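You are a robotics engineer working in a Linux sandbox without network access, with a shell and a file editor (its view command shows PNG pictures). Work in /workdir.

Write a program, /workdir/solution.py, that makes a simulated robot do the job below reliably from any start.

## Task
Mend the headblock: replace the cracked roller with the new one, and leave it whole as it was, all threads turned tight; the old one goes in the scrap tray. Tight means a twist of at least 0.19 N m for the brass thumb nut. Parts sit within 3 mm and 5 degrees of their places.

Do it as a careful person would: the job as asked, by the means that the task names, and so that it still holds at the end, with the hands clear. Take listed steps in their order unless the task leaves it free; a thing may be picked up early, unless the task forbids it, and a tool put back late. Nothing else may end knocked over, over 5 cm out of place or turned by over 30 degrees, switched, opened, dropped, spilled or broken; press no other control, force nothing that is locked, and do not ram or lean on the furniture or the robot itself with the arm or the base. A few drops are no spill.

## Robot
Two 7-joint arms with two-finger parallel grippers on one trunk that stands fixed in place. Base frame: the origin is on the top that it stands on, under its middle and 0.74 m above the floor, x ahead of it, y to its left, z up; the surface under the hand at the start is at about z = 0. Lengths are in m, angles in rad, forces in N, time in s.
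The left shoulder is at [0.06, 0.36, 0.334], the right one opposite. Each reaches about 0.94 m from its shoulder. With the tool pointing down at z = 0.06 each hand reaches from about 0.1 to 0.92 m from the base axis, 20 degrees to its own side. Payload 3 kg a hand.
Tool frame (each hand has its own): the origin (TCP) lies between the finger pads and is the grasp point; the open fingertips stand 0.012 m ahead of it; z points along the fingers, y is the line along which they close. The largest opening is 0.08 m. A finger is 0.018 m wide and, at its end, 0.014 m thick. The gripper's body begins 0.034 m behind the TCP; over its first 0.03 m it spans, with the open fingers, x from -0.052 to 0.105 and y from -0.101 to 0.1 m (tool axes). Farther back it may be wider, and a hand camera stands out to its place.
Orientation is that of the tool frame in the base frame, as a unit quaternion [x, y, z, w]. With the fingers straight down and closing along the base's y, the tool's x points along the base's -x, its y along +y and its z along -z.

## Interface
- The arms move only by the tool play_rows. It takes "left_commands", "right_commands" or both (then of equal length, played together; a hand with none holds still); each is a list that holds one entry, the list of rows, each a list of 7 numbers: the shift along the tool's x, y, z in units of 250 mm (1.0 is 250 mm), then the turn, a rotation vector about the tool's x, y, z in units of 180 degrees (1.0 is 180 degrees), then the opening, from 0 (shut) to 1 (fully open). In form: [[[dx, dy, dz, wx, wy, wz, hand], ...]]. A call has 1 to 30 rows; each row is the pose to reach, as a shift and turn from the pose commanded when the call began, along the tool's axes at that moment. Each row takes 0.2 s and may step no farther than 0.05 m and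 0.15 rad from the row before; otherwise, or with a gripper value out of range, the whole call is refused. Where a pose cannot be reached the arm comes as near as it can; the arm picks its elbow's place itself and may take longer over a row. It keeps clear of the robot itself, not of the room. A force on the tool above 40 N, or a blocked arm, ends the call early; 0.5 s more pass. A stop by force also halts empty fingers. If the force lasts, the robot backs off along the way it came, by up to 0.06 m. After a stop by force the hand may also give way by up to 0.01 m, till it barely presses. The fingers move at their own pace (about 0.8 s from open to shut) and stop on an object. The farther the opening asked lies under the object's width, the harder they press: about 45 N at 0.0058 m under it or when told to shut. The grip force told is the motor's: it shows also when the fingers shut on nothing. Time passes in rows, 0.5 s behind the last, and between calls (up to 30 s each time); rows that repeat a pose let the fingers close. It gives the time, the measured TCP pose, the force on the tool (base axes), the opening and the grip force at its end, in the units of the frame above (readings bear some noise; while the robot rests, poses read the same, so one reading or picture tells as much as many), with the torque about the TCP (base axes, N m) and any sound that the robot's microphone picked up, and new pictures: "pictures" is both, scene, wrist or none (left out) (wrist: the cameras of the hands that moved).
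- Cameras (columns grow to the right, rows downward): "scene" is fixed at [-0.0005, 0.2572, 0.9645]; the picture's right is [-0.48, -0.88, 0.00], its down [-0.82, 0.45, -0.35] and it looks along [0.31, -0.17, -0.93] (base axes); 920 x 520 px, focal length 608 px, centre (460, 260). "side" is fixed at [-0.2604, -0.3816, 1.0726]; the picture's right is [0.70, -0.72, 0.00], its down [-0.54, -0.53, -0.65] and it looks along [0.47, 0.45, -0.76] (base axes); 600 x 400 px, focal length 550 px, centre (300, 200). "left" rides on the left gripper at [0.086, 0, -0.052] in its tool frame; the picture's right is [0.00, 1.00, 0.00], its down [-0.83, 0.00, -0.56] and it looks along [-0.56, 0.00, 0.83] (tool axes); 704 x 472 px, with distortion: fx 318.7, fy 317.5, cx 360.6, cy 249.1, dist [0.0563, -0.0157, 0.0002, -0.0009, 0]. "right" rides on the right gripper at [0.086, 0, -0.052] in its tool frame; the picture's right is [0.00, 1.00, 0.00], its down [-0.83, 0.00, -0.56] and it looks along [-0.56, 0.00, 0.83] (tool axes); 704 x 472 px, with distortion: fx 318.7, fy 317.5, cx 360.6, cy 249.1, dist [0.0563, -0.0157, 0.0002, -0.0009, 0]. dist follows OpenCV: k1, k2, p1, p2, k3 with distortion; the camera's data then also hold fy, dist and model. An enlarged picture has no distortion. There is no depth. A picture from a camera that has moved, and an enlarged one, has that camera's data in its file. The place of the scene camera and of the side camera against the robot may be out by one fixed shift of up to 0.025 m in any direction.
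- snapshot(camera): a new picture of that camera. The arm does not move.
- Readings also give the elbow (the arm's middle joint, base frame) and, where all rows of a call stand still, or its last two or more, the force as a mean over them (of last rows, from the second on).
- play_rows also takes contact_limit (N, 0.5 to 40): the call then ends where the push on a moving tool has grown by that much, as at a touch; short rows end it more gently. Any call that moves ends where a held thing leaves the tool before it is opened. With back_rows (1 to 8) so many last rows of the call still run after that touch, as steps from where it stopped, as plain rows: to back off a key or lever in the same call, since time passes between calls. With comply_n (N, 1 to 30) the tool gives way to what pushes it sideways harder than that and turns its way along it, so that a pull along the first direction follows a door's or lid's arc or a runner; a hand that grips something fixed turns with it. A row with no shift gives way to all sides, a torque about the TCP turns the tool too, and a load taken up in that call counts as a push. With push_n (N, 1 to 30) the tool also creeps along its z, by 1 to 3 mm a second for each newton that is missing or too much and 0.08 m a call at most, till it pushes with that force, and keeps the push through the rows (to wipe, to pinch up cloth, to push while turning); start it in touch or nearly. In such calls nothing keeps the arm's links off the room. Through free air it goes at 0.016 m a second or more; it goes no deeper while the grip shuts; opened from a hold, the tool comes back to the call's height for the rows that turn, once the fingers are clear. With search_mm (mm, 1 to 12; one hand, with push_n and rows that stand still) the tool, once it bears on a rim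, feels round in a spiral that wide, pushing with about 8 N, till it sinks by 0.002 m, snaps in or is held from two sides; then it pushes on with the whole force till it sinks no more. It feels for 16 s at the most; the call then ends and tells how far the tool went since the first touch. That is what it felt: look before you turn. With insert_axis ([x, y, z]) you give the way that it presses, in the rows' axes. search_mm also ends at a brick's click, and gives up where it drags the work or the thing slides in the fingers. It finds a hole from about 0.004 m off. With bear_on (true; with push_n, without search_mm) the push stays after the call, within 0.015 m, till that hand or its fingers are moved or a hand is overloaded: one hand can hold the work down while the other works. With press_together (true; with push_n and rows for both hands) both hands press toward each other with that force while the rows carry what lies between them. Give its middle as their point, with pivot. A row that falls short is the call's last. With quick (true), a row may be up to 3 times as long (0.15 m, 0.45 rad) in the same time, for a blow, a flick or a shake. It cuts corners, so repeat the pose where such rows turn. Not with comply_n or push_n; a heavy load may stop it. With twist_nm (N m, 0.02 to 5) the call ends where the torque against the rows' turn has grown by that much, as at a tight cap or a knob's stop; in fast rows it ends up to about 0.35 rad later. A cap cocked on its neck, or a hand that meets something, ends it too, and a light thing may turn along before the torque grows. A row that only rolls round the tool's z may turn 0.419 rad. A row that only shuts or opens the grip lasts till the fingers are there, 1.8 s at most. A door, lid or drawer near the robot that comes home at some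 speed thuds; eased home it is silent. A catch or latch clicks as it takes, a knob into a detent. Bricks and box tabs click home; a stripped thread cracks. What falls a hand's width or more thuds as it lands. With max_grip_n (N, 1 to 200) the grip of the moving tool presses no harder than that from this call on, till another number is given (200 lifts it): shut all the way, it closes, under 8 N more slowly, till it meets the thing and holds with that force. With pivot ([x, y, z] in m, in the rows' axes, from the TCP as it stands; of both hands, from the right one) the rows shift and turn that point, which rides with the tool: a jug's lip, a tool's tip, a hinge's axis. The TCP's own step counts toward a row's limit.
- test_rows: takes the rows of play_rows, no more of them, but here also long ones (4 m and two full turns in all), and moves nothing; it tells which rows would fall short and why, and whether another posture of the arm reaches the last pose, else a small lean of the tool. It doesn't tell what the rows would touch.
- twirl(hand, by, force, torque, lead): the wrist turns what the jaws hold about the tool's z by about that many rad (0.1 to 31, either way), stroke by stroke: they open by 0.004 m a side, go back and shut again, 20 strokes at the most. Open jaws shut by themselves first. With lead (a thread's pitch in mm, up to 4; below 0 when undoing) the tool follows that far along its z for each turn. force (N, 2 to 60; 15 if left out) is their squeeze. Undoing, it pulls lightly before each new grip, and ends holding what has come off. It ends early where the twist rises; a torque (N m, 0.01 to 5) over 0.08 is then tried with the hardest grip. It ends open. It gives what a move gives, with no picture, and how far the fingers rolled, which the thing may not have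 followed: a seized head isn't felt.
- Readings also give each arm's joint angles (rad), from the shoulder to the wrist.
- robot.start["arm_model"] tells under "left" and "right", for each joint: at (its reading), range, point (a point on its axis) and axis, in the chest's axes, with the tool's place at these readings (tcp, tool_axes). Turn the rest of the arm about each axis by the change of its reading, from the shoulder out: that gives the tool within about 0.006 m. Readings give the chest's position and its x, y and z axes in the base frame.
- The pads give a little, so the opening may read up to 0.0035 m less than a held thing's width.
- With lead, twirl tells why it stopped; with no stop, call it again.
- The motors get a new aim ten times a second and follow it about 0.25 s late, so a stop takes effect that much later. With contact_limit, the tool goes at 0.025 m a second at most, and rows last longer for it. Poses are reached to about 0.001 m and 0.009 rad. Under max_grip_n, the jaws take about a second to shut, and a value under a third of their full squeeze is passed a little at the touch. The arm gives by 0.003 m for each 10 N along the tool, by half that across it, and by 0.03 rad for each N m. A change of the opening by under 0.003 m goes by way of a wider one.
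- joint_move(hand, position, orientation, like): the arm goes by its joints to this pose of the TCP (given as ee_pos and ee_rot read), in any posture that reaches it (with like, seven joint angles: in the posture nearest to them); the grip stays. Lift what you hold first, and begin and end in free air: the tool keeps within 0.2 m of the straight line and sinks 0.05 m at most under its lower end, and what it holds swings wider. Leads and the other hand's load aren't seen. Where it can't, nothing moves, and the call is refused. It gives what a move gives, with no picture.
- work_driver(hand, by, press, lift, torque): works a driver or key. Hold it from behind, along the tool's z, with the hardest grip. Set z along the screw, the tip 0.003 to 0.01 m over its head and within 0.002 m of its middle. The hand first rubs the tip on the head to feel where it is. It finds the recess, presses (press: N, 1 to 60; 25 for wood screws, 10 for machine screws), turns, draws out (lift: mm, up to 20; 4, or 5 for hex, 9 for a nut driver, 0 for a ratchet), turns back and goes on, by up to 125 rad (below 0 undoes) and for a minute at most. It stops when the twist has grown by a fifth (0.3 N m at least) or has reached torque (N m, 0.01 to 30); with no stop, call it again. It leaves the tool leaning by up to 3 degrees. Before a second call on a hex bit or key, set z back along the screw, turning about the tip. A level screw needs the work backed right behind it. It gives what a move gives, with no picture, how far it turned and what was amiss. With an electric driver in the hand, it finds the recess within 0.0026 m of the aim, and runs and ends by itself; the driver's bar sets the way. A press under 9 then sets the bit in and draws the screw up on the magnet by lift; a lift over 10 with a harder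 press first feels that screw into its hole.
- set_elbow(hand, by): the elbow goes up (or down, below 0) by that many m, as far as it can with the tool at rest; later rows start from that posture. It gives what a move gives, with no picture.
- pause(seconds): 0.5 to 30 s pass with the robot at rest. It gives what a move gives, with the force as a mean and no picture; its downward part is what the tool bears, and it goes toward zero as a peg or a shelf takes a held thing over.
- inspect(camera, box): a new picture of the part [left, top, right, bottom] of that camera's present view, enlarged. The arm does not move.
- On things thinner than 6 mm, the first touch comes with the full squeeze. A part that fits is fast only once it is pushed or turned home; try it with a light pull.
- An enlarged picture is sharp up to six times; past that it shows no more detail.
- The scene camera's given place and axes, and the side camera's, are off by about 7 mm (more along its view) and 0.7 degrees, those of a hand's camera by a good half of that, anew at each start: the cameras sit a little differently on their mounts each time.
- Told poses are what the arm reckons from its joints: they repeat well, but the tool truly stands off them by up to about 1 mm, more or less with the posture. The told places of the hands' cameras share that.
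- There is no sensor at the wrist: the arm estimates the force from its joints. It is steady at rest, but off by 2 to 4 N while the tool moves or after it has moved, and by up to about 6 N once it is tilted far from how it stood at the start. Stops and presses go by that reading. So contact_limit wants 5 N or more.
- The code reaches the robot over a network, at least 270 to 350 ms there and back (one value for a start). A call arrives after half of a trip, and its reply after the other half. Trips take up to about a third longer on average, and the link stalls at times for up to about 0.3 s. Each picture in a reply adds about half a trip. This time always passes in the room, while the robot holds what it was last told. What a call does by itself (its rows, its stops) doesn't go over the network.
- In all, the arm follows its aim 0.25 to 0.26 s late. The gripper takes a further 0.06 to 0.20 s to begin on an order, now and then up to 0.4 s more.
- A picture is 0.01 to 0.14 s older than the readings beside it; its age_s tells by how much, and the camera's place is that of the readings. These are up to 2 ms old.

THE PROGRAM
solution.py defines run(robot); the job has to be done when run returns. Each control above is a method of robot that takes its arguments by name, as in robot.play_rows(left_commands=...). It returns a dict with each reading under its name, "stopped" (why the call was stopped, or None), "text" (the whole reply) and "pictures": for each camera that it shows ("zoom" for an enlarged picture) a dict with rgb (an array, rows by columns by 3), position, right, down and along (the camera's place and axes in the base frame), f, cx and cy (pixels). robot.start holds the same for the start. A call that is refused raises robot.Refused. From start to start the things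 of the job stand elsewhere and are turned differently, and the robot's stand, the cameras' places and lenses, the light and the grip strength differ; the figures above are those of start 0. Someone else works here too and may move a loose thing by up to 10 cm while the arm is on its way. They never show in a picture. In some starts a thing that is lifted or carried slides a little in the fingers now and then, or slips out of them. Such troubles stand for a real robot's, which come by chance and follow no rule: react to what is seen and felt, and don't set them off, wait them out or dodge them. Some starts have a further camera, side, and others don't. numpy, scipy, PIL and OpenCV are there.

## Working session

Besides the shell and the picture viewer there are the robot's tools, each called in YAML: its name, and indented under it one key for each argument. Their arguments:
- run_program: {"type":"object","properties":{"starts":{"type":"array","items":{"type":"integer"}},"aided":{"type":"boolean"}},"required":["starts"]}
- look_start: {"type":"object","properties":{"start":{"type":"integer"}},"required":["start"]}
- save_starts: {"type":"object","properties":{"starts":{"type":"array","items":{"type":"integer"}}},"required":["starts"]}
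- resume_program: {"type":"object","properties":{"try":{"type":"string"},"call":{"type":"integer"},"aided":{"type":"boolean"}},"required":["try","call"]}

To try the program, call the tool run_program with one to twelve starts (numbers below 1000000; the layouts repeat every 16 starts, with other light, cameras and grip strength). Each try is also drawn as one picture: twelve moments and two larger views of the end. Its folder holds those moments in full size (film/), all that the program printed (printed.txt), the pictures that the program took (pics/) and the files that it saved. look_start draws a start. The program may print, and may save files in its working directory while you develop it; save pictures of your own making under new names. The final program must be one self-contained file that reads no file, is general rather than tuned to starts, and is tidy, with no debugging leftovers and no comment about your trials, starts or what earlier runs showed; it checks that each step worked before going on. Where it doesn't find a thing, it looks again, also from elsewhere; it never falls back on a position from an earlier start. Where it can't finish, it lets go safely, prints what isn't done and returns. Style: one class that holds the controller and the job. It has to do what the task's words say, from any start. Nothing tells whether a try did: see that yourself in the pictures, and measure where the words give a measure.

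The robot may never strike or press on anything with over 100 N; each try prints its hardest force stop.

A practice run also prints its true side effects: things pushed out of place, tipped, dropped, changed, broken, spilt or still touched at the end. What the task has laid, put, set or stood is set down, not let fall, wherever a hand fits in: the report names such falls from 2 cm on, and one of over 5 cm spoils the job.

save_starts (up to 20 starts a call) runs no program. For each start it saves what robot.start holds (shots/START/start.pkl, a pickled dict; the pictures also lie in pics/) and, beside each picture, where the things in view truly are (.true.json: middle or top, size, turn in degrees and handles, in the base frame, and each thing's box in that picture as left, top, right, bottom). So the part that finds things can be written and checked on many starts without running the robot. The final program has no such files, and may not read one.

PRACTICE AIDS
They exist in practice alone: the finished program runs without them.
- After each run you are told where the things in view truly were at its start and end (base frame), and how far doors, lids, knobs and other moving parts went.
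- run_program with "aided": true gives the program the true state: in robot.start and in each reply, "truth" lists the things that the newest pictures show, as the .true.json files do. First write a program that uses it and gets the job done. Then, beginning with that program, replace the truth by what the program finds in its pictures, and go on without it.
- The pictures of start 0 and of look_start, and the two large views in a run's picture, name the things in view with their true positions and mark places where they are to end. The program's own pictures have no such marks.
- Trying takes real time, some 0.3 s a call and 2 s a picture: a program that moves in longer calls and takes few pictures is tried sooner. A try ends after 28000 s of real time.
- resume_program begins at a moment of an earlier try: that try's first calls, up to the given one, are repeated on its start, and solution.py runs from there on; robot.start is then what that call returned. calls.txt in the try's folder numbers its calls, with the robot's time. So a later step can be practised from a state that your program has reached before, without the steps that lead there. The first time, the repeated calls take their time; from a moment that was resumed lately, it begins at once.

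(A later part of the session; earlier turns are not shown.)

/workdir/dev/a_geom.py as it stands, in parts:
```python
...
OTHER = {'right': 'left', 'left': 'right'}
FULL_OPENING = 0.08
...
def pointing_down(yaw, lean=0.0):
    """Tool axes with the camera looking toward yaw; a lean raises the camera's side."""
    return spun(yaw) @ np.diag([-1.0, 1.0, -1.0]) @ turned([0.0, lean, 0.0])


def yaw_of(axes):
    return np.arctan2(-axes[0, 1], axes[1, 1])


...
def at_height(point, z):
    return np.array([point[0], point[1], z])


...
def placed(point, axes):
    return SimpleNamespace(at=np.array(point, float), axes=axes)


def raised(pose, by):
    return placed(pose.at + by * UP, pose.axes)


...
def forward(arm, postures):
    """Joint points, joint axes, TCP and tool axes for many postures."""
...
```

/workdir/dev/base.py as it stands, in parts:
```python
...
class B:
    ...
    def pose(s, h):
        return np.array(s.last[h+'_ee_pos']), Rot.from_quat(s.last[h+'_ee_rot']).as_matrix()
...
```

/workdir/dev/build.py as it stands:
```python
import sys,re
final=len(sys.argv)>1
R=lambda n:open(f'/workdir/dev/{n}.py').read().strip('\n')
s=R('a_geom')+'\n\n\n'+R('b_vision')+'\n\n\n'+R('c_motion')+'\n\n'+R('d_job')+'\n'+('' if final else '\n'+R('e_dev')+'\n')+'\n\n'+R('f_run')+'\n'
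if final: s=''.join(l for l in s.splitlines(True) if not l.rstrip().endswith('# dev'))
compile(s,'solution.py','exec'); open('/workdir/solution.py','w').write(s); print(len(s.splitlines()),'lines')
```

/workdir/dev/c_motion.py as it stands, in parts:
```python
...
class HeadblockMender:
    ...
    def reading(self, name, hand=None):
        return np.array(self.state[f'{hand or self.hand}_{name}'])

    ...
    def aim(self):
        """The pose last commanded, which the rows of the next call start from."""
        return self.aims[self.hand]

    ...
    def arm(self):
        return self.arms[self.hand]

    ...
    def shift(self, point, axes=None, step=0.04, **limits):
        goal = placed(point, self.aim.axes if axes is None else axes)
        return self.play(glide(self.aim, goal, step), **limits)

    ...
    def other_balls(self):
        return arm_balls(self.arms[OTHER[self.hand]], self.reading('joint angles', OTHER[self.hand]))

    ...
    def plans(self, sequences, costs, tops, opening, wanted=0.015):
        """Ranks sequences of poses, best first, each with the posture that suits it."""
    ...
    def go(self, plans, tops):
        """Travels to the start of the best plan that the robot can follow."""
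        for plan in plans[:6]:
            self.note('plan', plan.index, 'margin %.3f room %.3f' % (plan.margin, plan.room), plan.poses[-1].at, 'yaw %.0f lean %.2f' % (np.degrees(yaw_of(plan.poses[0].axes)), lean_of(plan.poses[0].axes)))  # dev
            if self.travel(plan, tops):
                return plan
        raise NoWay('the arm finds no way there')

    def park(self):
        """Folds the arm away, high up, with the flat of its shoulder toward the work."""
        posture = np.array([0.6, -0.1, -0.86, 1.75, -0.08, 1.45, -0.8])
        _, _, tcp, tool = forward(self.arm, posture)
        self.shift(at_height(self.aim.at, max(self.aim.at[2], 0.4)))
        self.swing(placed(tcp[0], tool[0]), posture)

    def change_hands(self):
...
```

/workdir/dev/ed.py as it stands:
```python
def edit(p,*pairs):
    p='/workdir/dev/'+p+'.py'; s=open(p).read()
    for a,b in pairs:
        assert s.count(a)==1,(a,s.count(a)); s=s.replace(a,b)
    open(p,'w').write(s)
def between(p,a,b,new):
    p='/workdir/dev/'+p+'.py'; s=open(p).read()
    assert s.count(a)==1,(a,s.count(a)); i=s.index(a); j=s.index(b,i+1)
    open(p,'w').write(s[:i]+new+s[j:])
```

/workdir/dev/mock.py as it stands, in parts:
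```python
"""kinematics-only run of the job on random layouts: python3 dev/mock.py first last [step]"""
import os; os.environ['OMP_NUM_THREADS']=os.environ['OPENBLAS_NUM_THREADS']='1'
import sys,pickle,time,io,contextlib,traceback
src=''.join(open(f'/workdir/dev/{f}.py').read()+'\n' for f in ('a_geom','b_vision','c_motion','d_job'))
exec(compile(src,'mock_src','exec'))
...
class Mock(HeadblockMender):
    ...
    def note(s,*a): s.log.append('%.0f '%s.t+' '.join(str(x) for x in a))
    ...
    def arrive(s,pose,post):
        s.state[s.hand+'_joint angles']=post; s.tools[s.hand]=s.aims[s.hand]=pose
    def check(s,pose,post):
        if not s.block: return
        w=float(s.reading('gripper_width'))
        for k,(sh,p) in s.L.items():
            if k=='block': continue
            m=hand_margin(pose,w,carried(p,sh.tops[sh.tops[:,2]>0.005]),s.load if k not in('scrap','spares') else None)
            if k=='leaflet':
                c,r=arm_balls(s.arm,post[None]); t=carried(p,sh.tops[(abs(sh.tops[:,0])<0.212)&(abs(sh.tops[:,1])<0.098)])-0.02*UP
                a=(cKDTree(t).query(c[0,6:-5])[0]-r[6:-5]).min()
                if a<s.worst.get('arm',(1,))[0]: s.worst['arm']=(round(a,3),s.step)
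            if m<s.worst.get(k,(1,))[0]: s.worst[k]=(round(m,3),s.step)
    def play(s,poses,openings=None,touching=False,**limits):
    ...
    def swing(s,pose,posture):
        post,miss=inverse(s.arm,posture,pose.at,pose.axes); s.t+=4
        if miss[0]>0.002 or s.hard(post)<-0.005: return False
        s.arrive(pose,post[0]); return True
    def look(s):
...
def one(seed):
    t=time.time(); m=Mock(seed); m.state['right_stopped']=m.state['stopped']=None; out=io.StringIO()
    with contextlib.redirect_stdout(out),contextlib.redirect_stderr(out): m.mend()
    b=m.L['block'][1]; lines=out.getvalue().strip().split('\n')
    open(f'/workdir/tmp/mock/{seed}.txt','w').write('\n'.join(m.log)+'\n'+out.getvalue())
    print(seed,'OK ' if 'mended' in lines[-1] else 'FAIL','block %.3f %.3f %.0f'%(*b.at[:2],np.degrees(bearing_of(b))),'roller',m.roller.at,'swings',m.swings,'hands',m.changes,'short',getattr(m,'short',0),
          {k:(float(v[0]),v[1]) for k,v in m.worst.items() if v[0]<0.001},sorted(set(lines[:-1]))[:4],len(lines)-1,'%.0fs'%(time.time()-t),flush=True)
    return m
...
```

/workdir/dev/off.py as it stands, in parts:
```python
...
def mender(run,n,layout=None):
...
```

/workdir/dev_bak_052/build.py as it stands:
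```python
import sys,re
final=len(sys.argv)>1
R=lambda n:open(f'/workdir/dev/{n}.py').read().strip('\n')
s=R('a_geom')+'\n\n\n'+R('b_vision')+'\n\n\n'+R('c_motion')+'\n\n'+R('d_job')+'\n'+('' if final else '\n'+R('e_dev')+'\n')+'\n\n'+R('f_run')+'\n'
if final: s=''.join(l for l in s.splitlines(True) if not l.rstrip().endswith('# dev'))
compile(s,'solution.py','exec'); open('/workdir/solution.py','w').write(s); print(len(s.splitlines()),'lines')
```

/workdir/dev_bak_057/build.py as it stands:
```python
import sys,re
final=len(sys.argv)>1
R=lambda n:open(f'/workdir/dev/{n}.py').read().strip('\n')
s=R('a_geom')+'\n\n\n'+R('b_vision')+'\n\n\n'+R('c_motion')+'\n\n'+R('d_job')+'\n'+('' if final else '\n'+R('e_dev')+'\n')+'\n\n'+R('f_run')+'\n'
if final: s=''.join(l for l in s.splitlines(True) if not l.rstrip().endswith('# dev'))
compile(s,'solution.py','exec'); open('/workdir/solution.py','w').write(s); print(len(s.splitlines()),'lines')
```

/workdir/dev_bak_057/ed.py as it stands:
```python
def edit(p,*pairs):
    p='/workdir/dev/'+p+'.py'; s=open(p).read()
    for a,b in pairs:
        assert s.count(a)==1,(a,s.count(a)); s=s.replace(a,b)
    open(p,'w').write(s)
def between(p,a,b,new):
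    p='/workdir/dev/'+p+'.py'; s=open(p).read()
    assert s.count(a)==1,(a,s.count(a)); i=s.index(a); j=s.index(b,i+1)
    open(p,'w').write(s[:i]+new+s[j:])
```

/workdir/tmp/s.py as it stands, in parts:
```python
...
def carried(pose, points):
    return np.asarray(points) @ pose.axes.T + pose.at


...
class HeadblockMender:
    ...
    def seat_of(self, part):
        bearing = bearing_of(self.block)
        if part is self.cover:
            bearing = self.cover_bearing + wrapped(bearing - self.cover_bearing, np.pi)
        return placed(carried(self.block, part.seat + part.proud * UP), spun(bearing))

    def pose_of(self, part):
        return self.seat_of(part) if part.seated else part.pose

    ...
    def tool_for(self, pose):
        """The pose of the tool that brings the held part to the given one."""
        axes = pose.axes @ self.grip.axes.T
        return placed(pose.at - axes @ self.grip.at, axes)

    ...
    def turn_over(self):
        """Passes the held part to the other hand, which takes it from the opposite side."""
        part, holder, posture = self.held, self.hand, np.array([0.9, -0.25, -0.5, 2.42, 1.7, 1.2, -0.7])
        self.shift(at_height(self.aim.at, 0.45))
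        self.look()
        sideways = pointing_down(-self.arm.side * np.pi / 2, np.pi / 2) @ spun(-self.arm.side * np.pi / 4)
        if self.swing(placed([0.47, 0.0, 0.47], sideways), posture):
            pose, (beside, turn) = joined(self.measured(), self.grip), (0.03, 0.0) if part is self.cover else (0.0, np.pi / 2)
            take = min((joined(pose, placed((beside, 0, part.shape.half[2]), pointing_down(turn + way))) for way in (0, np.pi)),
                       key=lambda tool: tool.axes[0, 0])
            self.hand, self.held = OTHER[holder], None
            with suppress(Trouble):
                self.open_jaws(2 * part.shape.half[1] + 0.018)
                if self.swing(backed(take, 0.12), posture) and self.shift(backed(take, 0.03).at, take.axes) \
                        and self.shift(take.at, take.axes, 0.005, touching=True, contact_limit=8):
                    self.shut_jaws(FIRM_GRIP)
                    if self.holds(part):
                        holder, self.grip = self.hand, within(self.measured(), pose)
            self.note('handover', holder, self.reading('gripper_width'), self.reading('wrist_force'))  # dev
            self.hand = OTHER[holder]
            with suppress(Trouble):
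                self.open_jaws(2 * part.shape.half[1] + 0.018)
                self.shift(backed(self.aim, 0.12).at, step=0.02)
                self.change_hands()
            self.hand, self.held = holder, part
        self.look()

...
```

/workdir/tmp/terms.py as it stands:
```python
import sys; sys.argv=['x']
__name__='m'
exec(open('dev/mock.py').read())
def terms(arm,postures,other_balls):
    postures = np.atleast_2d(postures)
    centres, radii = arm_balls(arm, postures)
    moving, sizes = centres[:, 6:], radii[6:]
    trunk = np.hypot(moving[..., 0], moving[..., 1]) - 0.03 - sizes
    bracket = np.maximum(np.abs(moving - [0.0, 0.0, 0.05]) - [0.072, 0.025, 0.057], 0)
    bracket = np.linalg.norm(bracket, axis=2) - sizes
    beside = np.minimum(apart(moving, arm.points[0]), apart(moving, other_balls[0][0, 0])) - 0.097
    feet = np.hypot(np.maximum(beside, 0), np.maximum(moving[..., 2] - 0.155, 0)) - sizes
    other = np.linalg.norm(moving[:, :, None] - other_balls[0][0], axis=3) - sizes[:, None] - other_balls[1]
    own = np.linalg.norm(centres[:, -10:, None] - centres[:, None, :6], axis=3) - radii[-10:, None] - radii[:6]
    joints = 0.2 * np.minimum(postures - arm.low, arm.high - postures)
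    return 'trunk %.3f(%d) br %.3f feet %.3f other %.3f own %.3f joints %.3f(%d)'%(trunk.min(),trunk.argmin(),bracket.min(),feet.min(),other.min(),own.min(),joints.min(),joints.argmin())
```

```bash
cd /workdir; grep -v sight runs/057_start266/log.txt | awk '$1>820 && $1<1062' | grep -v -E " (grip|block|lower|stop stopped|shut) " | cut -c1-150; python3 dev/build.py; cat > tmp/t3.py <<'E'
exec(open('tmp/terms.py').read())
exec(open('dev/off.py').read())
for run,n in (('057_start266',91),('057_start266',92),('057_start266',108),('052_start244',82)):
    m=mender(run,n); q=m.reading('joint angles'); print(run,n,m.hand,q,'other',m.reading('joint angles',OTHER[m.hand]),terms(m.arm,q,m.other_balls()))
print(m.arm.low,m.arm.high)
E
python3 tmp/t3.py
```

```text
824.5 look 79 [0.2801 0.0505 0.3603] [0.5 0.6]
828.9 look 80 [ 0.3009 -0.1503  0.4199] [0.5 0.6]
832.0 look 81 [0.2993 0.1208 0.4   ] [0.5 0.6]
837.4 HAND left
841.1 plan 3 margin 0.095 room 0.083 [ 0.5198 -0.2701  0.0147] yaw -50 lean 0.00
844.9 look 82 [ 0.5197 -0.2706  0.1349] [ 0.3 -0.4]
847.1 look 83 [ 0.5206 -0.2707  0.0535] [ 0.3 -0.4]
847.1 fetch nut q 0.86 [ 0.5205 -0.2705  0.0069] [-0.0699 -0.0106 -0.0451] 
855.1 plan 3 margin 0.024 room 0.008 [ 0.1798 -0.0357  0.0776] yaw -50 lean 0.00
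857.8 TROUBLE the nut slipped out of the fingers
859.1 STEP do up the second nut
863.3 look 84 [ 0.2804 -0.0504  0.3593] [ 0.3 -0.4]
867.7 look 85 [0.3    0.1489 0.4202] [ 0.3 -0.5]
870.8 look 86 [ 0.3007 -0.1206  0.3998] [ 0.3 -0.5]
870.8 plan 0 margin 0.156 room 0.050 [ 0.4336 -0.2114  0.16  ] yaw -90 lean 0.00
875.6 look 87 [ 0.4334 -0.2112  0.1594] [ 0.3 -0.5]
875.6 plan 0 margin 0.156 room 0.044 [ 0.4336 -0.2114  0.16  ] yaw -10 lean 0.00
879.4 look 88 [ 0.4337 -0.2107  0.1604] [ 0.3 -0.5]
879.4 plan 0 margin 0.156 room 0.050 [ 0.4336 -0.2114  0.16  ] yaw -170 lean 0.00
885.2 look 89 [ 0.4346 -0.2107  0.1597] [ 0.3 -0.5]
885.2 fallen nut [ 0.5062 -0.3215  0.0067] tilt 179 
885.2 plan 16 margin 0.047 room 0.036 [ 0.5062 -0.3215  0.0144] yaw -118 lean -0.16
889.8 look 90 [ 0.5072 -0.321   0.1337] [ 0.3 -0.5]
891.8 look 91 [ 0.5068 -0.3213  0.0546] [ 0.3 -0.5]
891.8 fetch nut q 0.93 [ 0.507  -0.3208  0.0076] [0.7814 0.7848 0.8212] 
902.3 stop None [ 0.5057 -0.3187  0.2645] [ 0.507  -0.3208  0.45  ] [ 0.8 -0.3 -0.9]
902.3 look 92 [ 0.5059 -0.3189  0.2643] [ 0.3 -0.5]
902.3 REFUSAL joint_move it found no way there; nothing moved
902.3 look 93 [ 0.5059 -0.3189  0.2642] [ 0.3 -0.5]
902.3 plan 64 margin 0.087 room 0.072 [ 0.5204 -0.289   0.0188] yaw -120 lean -0.15
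906.7 look 94 [ 0.5208 -0.289   0.0549] [ 0.3 -0.5]
914.3 plan 0 margin 0.122 room 0.103 [ 0.5205 -0.2907  0.16  ] yaw -120 lean 0.00
916.1 look 95 [ 0.5206 -0.2908  0.1595] [ 0.3 -0.5]
916.1 plan 0 margin 0.122 room 0.103 [ 0.5205 -0.2907  0.16  ] yaw -40 lean 0.00
919.9 look 96 [ 0.5206 -0.2904  0.1599] [ 0.3 -0.5]
919.9 plan 0 margin 0.122 room 0.098 [ 0.5205 -0.2907  0.16  ] yaw 160 lean 0.00
925.9 look 97 [ 0.5209 -0.2911  0.1594] [ 0.3 -0.5]
925.9 fallen nut [ 0.5202 -0.291   0.0066] tilt 180 
925.9 plan 12 margin 0.059 room 0.075 [ 0.5202 -0.291   0.0141] yaw 152 lean 0.00
929.8 look 98 [ 0.5201 -0.2911  0.1335] [ 0.3 -0.5]
931.7 look 99 [ 0.5205 -0.2912  0.054 ] [ 0.3 -0.5]
931.7 fetch nut q 0.92 [ 0.52   -0.2912  0.0067] [-0.2026 -0.1645  0.1476] 
942.0 stop None [ 0.5188 -0.2891  0.264 ] [ 0.52   -0.2912  0.45  ] [-2.9 -0.6 -0.2]
942.0 look 100 [ 0.5187 -0.2895  0.2641] [ 0.3 -0.5]
942.0 REFUSAL joint_move it found no way there; nothing moved
942.0 look 101 [ 0.5188 -0.2895  0.264 ] [ 0.3 -0.5]
942.0 plan 41 margin 0.112 room 0.057 [ 0.5198 -0.2498  0.018 ] yaw 150 lean -0.01
946.5 look 102 [ 0.5189 -0.2496  0.0536] [ 0.3 -0.5]
953.6 plan 0 margin 0.161 room 0.058 [ 0.5198 -0.2505  0.16  ] yaw 150 lean 0.00
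955.4 look 103 [ 0.5203 -0.2506  0.1602] [ 0.3 -0.5]
955.4 plan 0 margin 0.161 room 0.073 [ 0.5198 -0.2505  0.16  ] yaw -130 lean 0.00
959.2 look 104 [ 0.5198 -0.2505  0.1598] [ 0.3 -0.5]
959.2 plan 9 margin 0.039 room 0.081 [ 0.5198 -0.2505  0.16  ] yaw 55 lean 0.00
965.9 look 105 [ 0.5199 -0.2511  0.1598] [ 0.3 -0.5]
965.9 fallen nut [ 0.5198 -0.2504  0.0066] tilt 180 
965.9 plan 7 margin 0.061 room 0.055 [ 0.5198 -0.2504  0.0141] yaw 40 lean 0.00
969.5 look 106 [ 0.5196 -0.2504  0.1344] [ 0.3 -0.5]
971.6 look 107 [ 0.5197 -0.2505  0.0538] [ 0.3 -0.5]
971.6 fetch nut q 0.96 [ 0.5198 -0.2503  0.0069] [0.07   0.1481 0.2861] 
982.7 stop None [ 0.519  -0.2493  0.3789] [ 0.5198 -0.2503  0.45  ] [-3.2 -1.3 -0.5]
982.7 look 108 [ 0.5189 -0.2493  0.3786] [ 0.3 -0.5]
998.1 handover right 0.0261 [-0.4 -1.7  1.9]
1005.5 HAND right
1008.6 look 109 [ 0.3602 -0.0491  0.4001] [0.5 0.6]
1008.6 plan 88 margin 0.027 room 0.032 [0.1399 0.1501 0.0182] yaw -30 lean -0.00
1014.4 look 110 [0.14   0.1502 0.0543] [0.5 0.6]
1021.7 plan 0 margin 0.028 room 0.125 [0.1408 0.15   0.16  ] yaw -30 lean 0.00
1023.5 look 111 [0.1406 0.1499 0.1603] [0.5 0.6]
1023.5 plan 0 margin 0.057 room 0.093 [0.1408 0.15   0.16  ] yaw 50 lean 0.00
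1027.3 look 112 [0.1404 0.1504 0.1598] [0.5 0.6]
1027.3 plan 0 margin 0.057 room 0.093 [0.1408 0.15   0.16  ] yaw -110 lean 0.00
1034.2 look 113 [0.1408 0.1502 0.16  ] [0.5 0.6]
1034.2 fallen nut [0.1412 0.15   0.0064] tilt 2 
1034.2 plan 2 margin 0.028 room 0.030 [0.1412 0.15   0.0139] yaw -28 lean 0.00
1048.0 look 114 [0.1412 0.1503 0.1339] [0.5 0.6]
1050.3 look 115 [0.1408 0.15   0.0549] [0.5 0.6]
1050.3 fetch nut q 0.91 [0.1408 0.15   0.007 ] [-0.089  -0.0853 -0.0171] 
1058.3 plan 6 margin 0.027 room 0.008 [ 0.1795 -0.0378  0.078 ] yaw 17 lean 0.00
1061.1 look 116 [ 0.1794 -0.0376  0.1277] [0.5 0.6]
1061.1 stud q 0.62 [ 0.1788 -0.0365  0.0001] [-0.7911  0.586 ]
1876 lines
057_start266 91 left [ 0.801  1.354  0.426  0.661 -0.304  1.1   -1.037] other [ 0.504 -0.094 -0.77   1.752 -0.07   1.449 -0.81 ] trunk 0.144(4) br 0.230 feet 0.131 other 0.224 own 0.587 joints 0.075(1)
057_start266 92 left [ 0.906  1.127  0.168  0.49  -0.012  1.45  -1.079] other [ 0.503 -0.094 -0.77   1.752 -0.07   1.45  -0.81 ] trunk 0.123(4) br 0.268 feet 0.148 other 0.103 own 0.599 joints 0.077(3)
057_start266 108 left [ 1.002  0.962 -0.26   0.473  0.215  1.716  1.578] other [ 0.501 -0.093 -0.768  1.752 -0.07   1.45  -0.81 ] trunk 0.127(4) br 0.299 feet 0.159 other 0.134 own 0.598 joints 0.074(3)
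052_start244 82 left [ 2.19   0.569 -1.166  2.847 -0.246 -0.182  1.415] other [ 0.515 -0.091 -0.778  1.751 -0.07   1.447 -0.806] trunk 0.026(7) br 0.135 feet 0.116 other 0.298 own 0.092 joints 0.038(3)
[-2.8623 -1.7279 -2.8623  0.1047 -2.8623 -0.576  -3.6477] [2.8623 1.7279 2.8623 3.0369 2.8623 3.1241 2.0769]
```

```bash
cd /workdir; python3 - <<'E'
import sys; sys.path.insert(0,'dev')
from ed import *
edit('c_motion',('''    def park(self):
''','''    def go_high(self):
        """Brings the hand to a roomy place high over its own side of the table."""
        turns, tops = np.radians([0, -60, 60, -120, 120, 180]), self.tops()
        poses = [[placed([0.4, -0.1 * self.arm.side, 0.45], pointing_down(yaw_of(self.aim.axes) + turn))] for turn in turns]
        self.go(self.plans(poses, 0.002 * np.abs(turns), tops, FULL_OPENING), tops)

    def park(self):
'''),("""        self.shift(at_height(self.aim.at, max(self.aim.at[2], 0.4)))
        self.swing(placed(tcp[0], tool[0]), posture)
""","""        if not self.shift(at_height(self.aim.at, max(self.aim.at[2], 0.4))):
            with suppress(NoWay):
                self.go_high()
        self.swing(placed(tcp[0], tool[0]), posture)
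"""))
edit('d_job',("        self.shift(at_height(self.aim.at, 0.45))\n","        self.go_high()\n"))
s=open('dev/mock.py').read()
s=s.replace("""        s.arrive(pose,post[0]); return True""","""        for q in np.linspace(s.reading('joint angles'),post[0],25):
            _,_,tcp,tool=forward(s.arm,q); s.check(placed(tcp[0],tool[0]),q,True)
        s.arrive(pose,post[0]); return True""")
s=s.replace("def check(s,pose,post):\n        if not s.block: return","def check(s,pose,post,swing=False):\n        if not s.block: return")
s=s.replace("            if k=='block': continue","            if k=='block' and not swing: continue")
s=s.replace("s.worst[k]=(round(m,3),s.step)","s.worst[k]=(round(m,3),s.step+'*'*swing)")
open('dev/mock.py','w').write(s)
E
python3 dev/build.py; cat > tmp/t1.py <<'E'
exec(open('dev/off.py').read())
for run,n in (('054_start249',63),('057_start265',68)):
    m=mender(run,n); part=m.cover; seat=m.seat_of(part); tool=m.tool_for(seat)
    print([(p.margin,p.room,p.posture.round(2)) for p in m.plans([[raised(tool,0.05),raised(tool,0.03),tool]],[0],m.tops()[:1],0.06)])
E
python3 tmp/t1.py; (timeout 560 python3 dev/mock.py 70 160 2 > tmp/m1.txt &  timeout 560 python3 dev/mock.py 71 160 2 > tmp/m2.txt; wait); sort -n tmp/m1.txt tmp/m2.txt | grep -v "{} \[\] 0" | cut -c1-290; cat tmp/m1.txt tmp/m2.txt | wc -l
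```

```text
1884 lines
[(np.float64(-0.0017693067915897241), 0.1, array([ 0.11,  0.03,  1.17,  2.78, -0.07,  0.36, -3.65]))]
[(np.float64(-0.0023617234118296945), 0.1, array([-0.3 ,  0.38,  1.44,  2.72, -0.83,  0.52, -3.13]))]
70 FAIL block 0.207 0.106 -75 roller [0.279 0.322 0.014] swings [6, 2] hands 0 short 0 {'leaflet': (-0.012, 'take off the cover')} ['put the cover on: DRAW OUT.'] 8 10s
86 OK  block 0.166 0.171 -137 roller [0.309 0.227 0.01 ] swings [1, 1, 1, 1] hands 0 short 0 {'leaflet': (-0.001, 'take off the cover'), 'shirt2': (-0.005, 'put the cover on')} [] 0 12s
98 OK  block 0.248 0.168 -80 roller [0.348 0.203 0.01 ] swings [6, 1, 6, 1] hands 0 short 2 {'shirt2': (-0.008, 'put the cover on')} [] 0 11s
99 OK  block 0.229 0.076 -53 roller [0.098 0.158 0.01 ] swings [6, 6, 6, 6] hands 0 short 0 {'leaflet': (0.0, 'take off the first nut')} [] 0 11s
100 FAIL block 0.236 -0.046 -136 roller [0.138 0.05  0.01 ] swings [5, 6] hands 1 short 0 {} ['put the cover on: DRAW OUT.'] 8 9s
112 FAIL block 0.205 0.154 -85 roller [0.198 0.311 0.01 ] swings [6, 1] hands 0 short 0 {} ['put the new roller on: DRAW OUT.'] 8 13s
119 OK  block 0.201 0.072 -64 roller [0.039 0.213 0.01 ] swings [6, 6, 6, 6] hands 4 short 2 {'arm': (-0.004, 'put the cover on')} [] 0 15s
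121 OK  block 0.221 0.057 -88 roller [0.318 0.069 0.01 ] swings [6, 6, 6, 6] hands 4 short 0 {'arm': (-0.035, 'put the cracked roller'), 'leaflet': (-0.052, 'put the cracked roller*')} [] 0 13s
130 OK  block 0.166 0.134 -109 roller [0.331 0.324 0.014] swings [1, 1, 1, 1] hands 0 short 0 {'spares': (0.0, 'put the new roller on')} [] 0 13s
135 FAIL block 0.217 0.115 -51 roller [0.382 0.23  0.01 ] swings [6, 1] hands 0 short 0 {'leaflet': (0.0, 'put the new roller on')} ['put the new roller on: DRAW OUT.'] 8 18s
143 OK  block 0.196 0.024 -135 roller [0.247 0.254 0.014] swings [1, 6, 1, 6] hands 6 short 0 {'leaflet': (-0.009, 'look into the headbloc*')} [] 0 14s
90
```

```bash
cd /workdir; python3 - <<'E'
s=open('dev/mock.py').read()
s=s.replace("            if m<s.worst.get(k,(1,))[0]:","            if m<0: s.note('HIT',k,'%.3f'%m,pose.at,'swing' if swing else '')\n            if m<s.worst.get(k,(1,))[0]:")
s+='''
def picture(m):
    im=np.full((700,1100,3),255,np.uint8); px=lambda p:(int((0.62-p[1])*1000),int((0.66-p[0])*1000))
    for p in m.tops(): c=int(max(0,220-p[2]*2000)); cv2.circle(im,px(p),3,(c,c,c),-1)
    for part in m.parts:
        for p in carried(m.pose_of(part),part.shape.tops): cv2.circle(im,px(p),2,(0,0,255),-1)
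    return im
'''
open('dev/mock.py','w').write(s)
E
cat > tmp/t4.py <<'E'
import sys; seeds=list(map(int,sys.argv[1:])); __name__='m'
exec(open('dev/mock.py').read())
ims=[cv2.resize(picture(one(s)),None,fx=0.6,fy=0.6,interpolation=cv2.INTER_AREA) for s in seeds]
while len(ims)%3: ims.append(ims[0]*0)
cv2.imwrite('tmp/a.png',np.vstack([np.hstack(ims[i:i+3]) for i in range(0,len(ims),3)]))
E
python3 tmp/t4.py 70 100 112 135 121 143 >/dev/null; for s in 121 143; do grep -v sight tmp/mock/$s.txt | grep -B8 -A2 HIT | cut -c1-120 | head -30; done; for s in 70 100; do grep -v sight tmp/mock/$s.txt | grep -A7 -E "STEP take off the cover" | cut -c1-120; grep -v sight tmp/mock/$s.txt | grep -m1 -A3 -E "STEP put the cover" | cut -c1-120; done
```

```text
254 lower gap 0.0 off [0. 0.] [0. 0. 0.]
255 shut 38 0.0495 0.1 [0. 0. 0.]
257 plan 22 margin 0.098 room 0.022 [ 0.5   -0.29   0.018] yaw 90 lean -0.00
267 lower gap 0.0 off [0. 0.] [0. 0. 0.]
270 STEP look into the headblock
282 plan 27 margin 0.094 room 0.117 [0.221 0.057 0.18 ] yaw 90 lean 0.00
285 STEP put the cracked roller in the scrap tray
296 plan 65 margin 0.027 room 0.081 [ 0.334 -0.178  0.18 ] yaw -150 lean 0.00
307 HIT leaflet -0.020 [ 0.361 -0.173  0.151] swing
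307 HIT leaflet -0.028 [ 0.373 -0.191  0.134] swing
307 HIT leaflet -0.050 [ 0.387 -0.211  0.123] swing
307 HIT leaflet -0.052 [ 0.405 -0.232  0.117] swing
307 HIT leaflet -0.052 [ 0.425 -0.254  0.119] swing
307 HIT leaflet -0.049 [ 0.447 -0.277  0.127] swing
307 HIT leaflet -0.014 [ 0.47  -0.299  0.142] swing
307 HAND left
311 plan 0 margin 0.042 room 0.005 [0.21  0.021 0.045] yaw -33 lean 0.00
204 STEP take off the cover
215 plan 1 margin 0.037 room 0.009 [0.196 0.024 0.061] yaw 45 lean 0.00
219 fetch cover q 1.00 [0.196 0.024 0.052] [0. 0. 0.] 
223 lower gap 0.0 off [0. 0.] [0. 0. 0.]
224 shut 38 0.0495 0.1 [0. 0. 0.]
226 plan 5 margin 0.108 room 0.025 [ 0.52  -0.39   0.018] yaw 30 lean -0.00
238 lower gap 0.0 off [0. 0.] [0. 0. 0.]
241 STEP look into the headblock
249 HIT leaflet -0.005 [ 0.515 -0.236  0.279] swing
249 HIT leaflet -0.009 [ 0.508 -0.213  0.274] swing
249 HIT leaflet -0.009 [ 0.5   -0.19   0.273] swing
249 HIT leaflet -0.008 [ 0.491 -0.168  0.277] swing
249 HIT leaflet -0.009 [ 0.481 -0.145  0.283] swing
249 HIT leaflet -0.001 [ 0.471 -0.124  0.293] swing
257 plan 27 margin 0.064 room 0.099 [0.196 0.024 0.18 ] yaw 90 lean 0.00
260 STEP put the cracked roller in the scrap tray
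169 STEP take off the cover
183 plan 1 margin 0.060 room 0.009 [0.207 0.106 0.061] yaw 105 lean 0.00
187 fetch cover q 1.00 [0.207 0.106 0.052] [0. 0. 0.] 
191 lower gap 0.0 off [0. 0.] [0. 0. 0.]
192 shut 38 0.0495 0.1 [0. 0. 0.]
195 plan 10 margin 0.116 room -0.012 [0.42  0.31  0.018] yaw 60 lean -0.00
200 HIT leaflet -0.009 [0.42 0.31 0.03] 
203 HIT leaflet -0.012 [0.42  0.31  0.027] 
297 STEP put the cover on
307 plan 1 margin 0.114 room -0.012 [0.42  0.31  0.014] yaw 60 lean 0.00
310 TROUBLE DRAW OUT
311 STEP put the cover on
209 STEP take off the cover
221 plan 0 margin 0.049 room 0.009 [ 0.236 -0.046  0.061] yaw -136 lean 0.00
225 fetch cover q 1.00 [ 0.236 -0.046  0.052] [0. 0. 0.] 
229 lower gap 0.0 off [0. 0.] [0. 0. 0.]
230 shut 38 0.0495 0.1 [0. 0. 0.]
233 plan 51 margin 0.018 room -0.002 [ 0.1   -0.17   0.018] yaw -60 lean -0.00
244 lower gap 0.0 off [0. 0.] [0. 0. 0.]
246 STEP look into the headblock
334 STEP put the cover on
346 plan 0 margin 0.027 room -0.004 [ 0.1   -0.17   0.014] yaw -60 lean 0.00
350 TROUBLE DRAW OUT
351 STEP put the cover on
```

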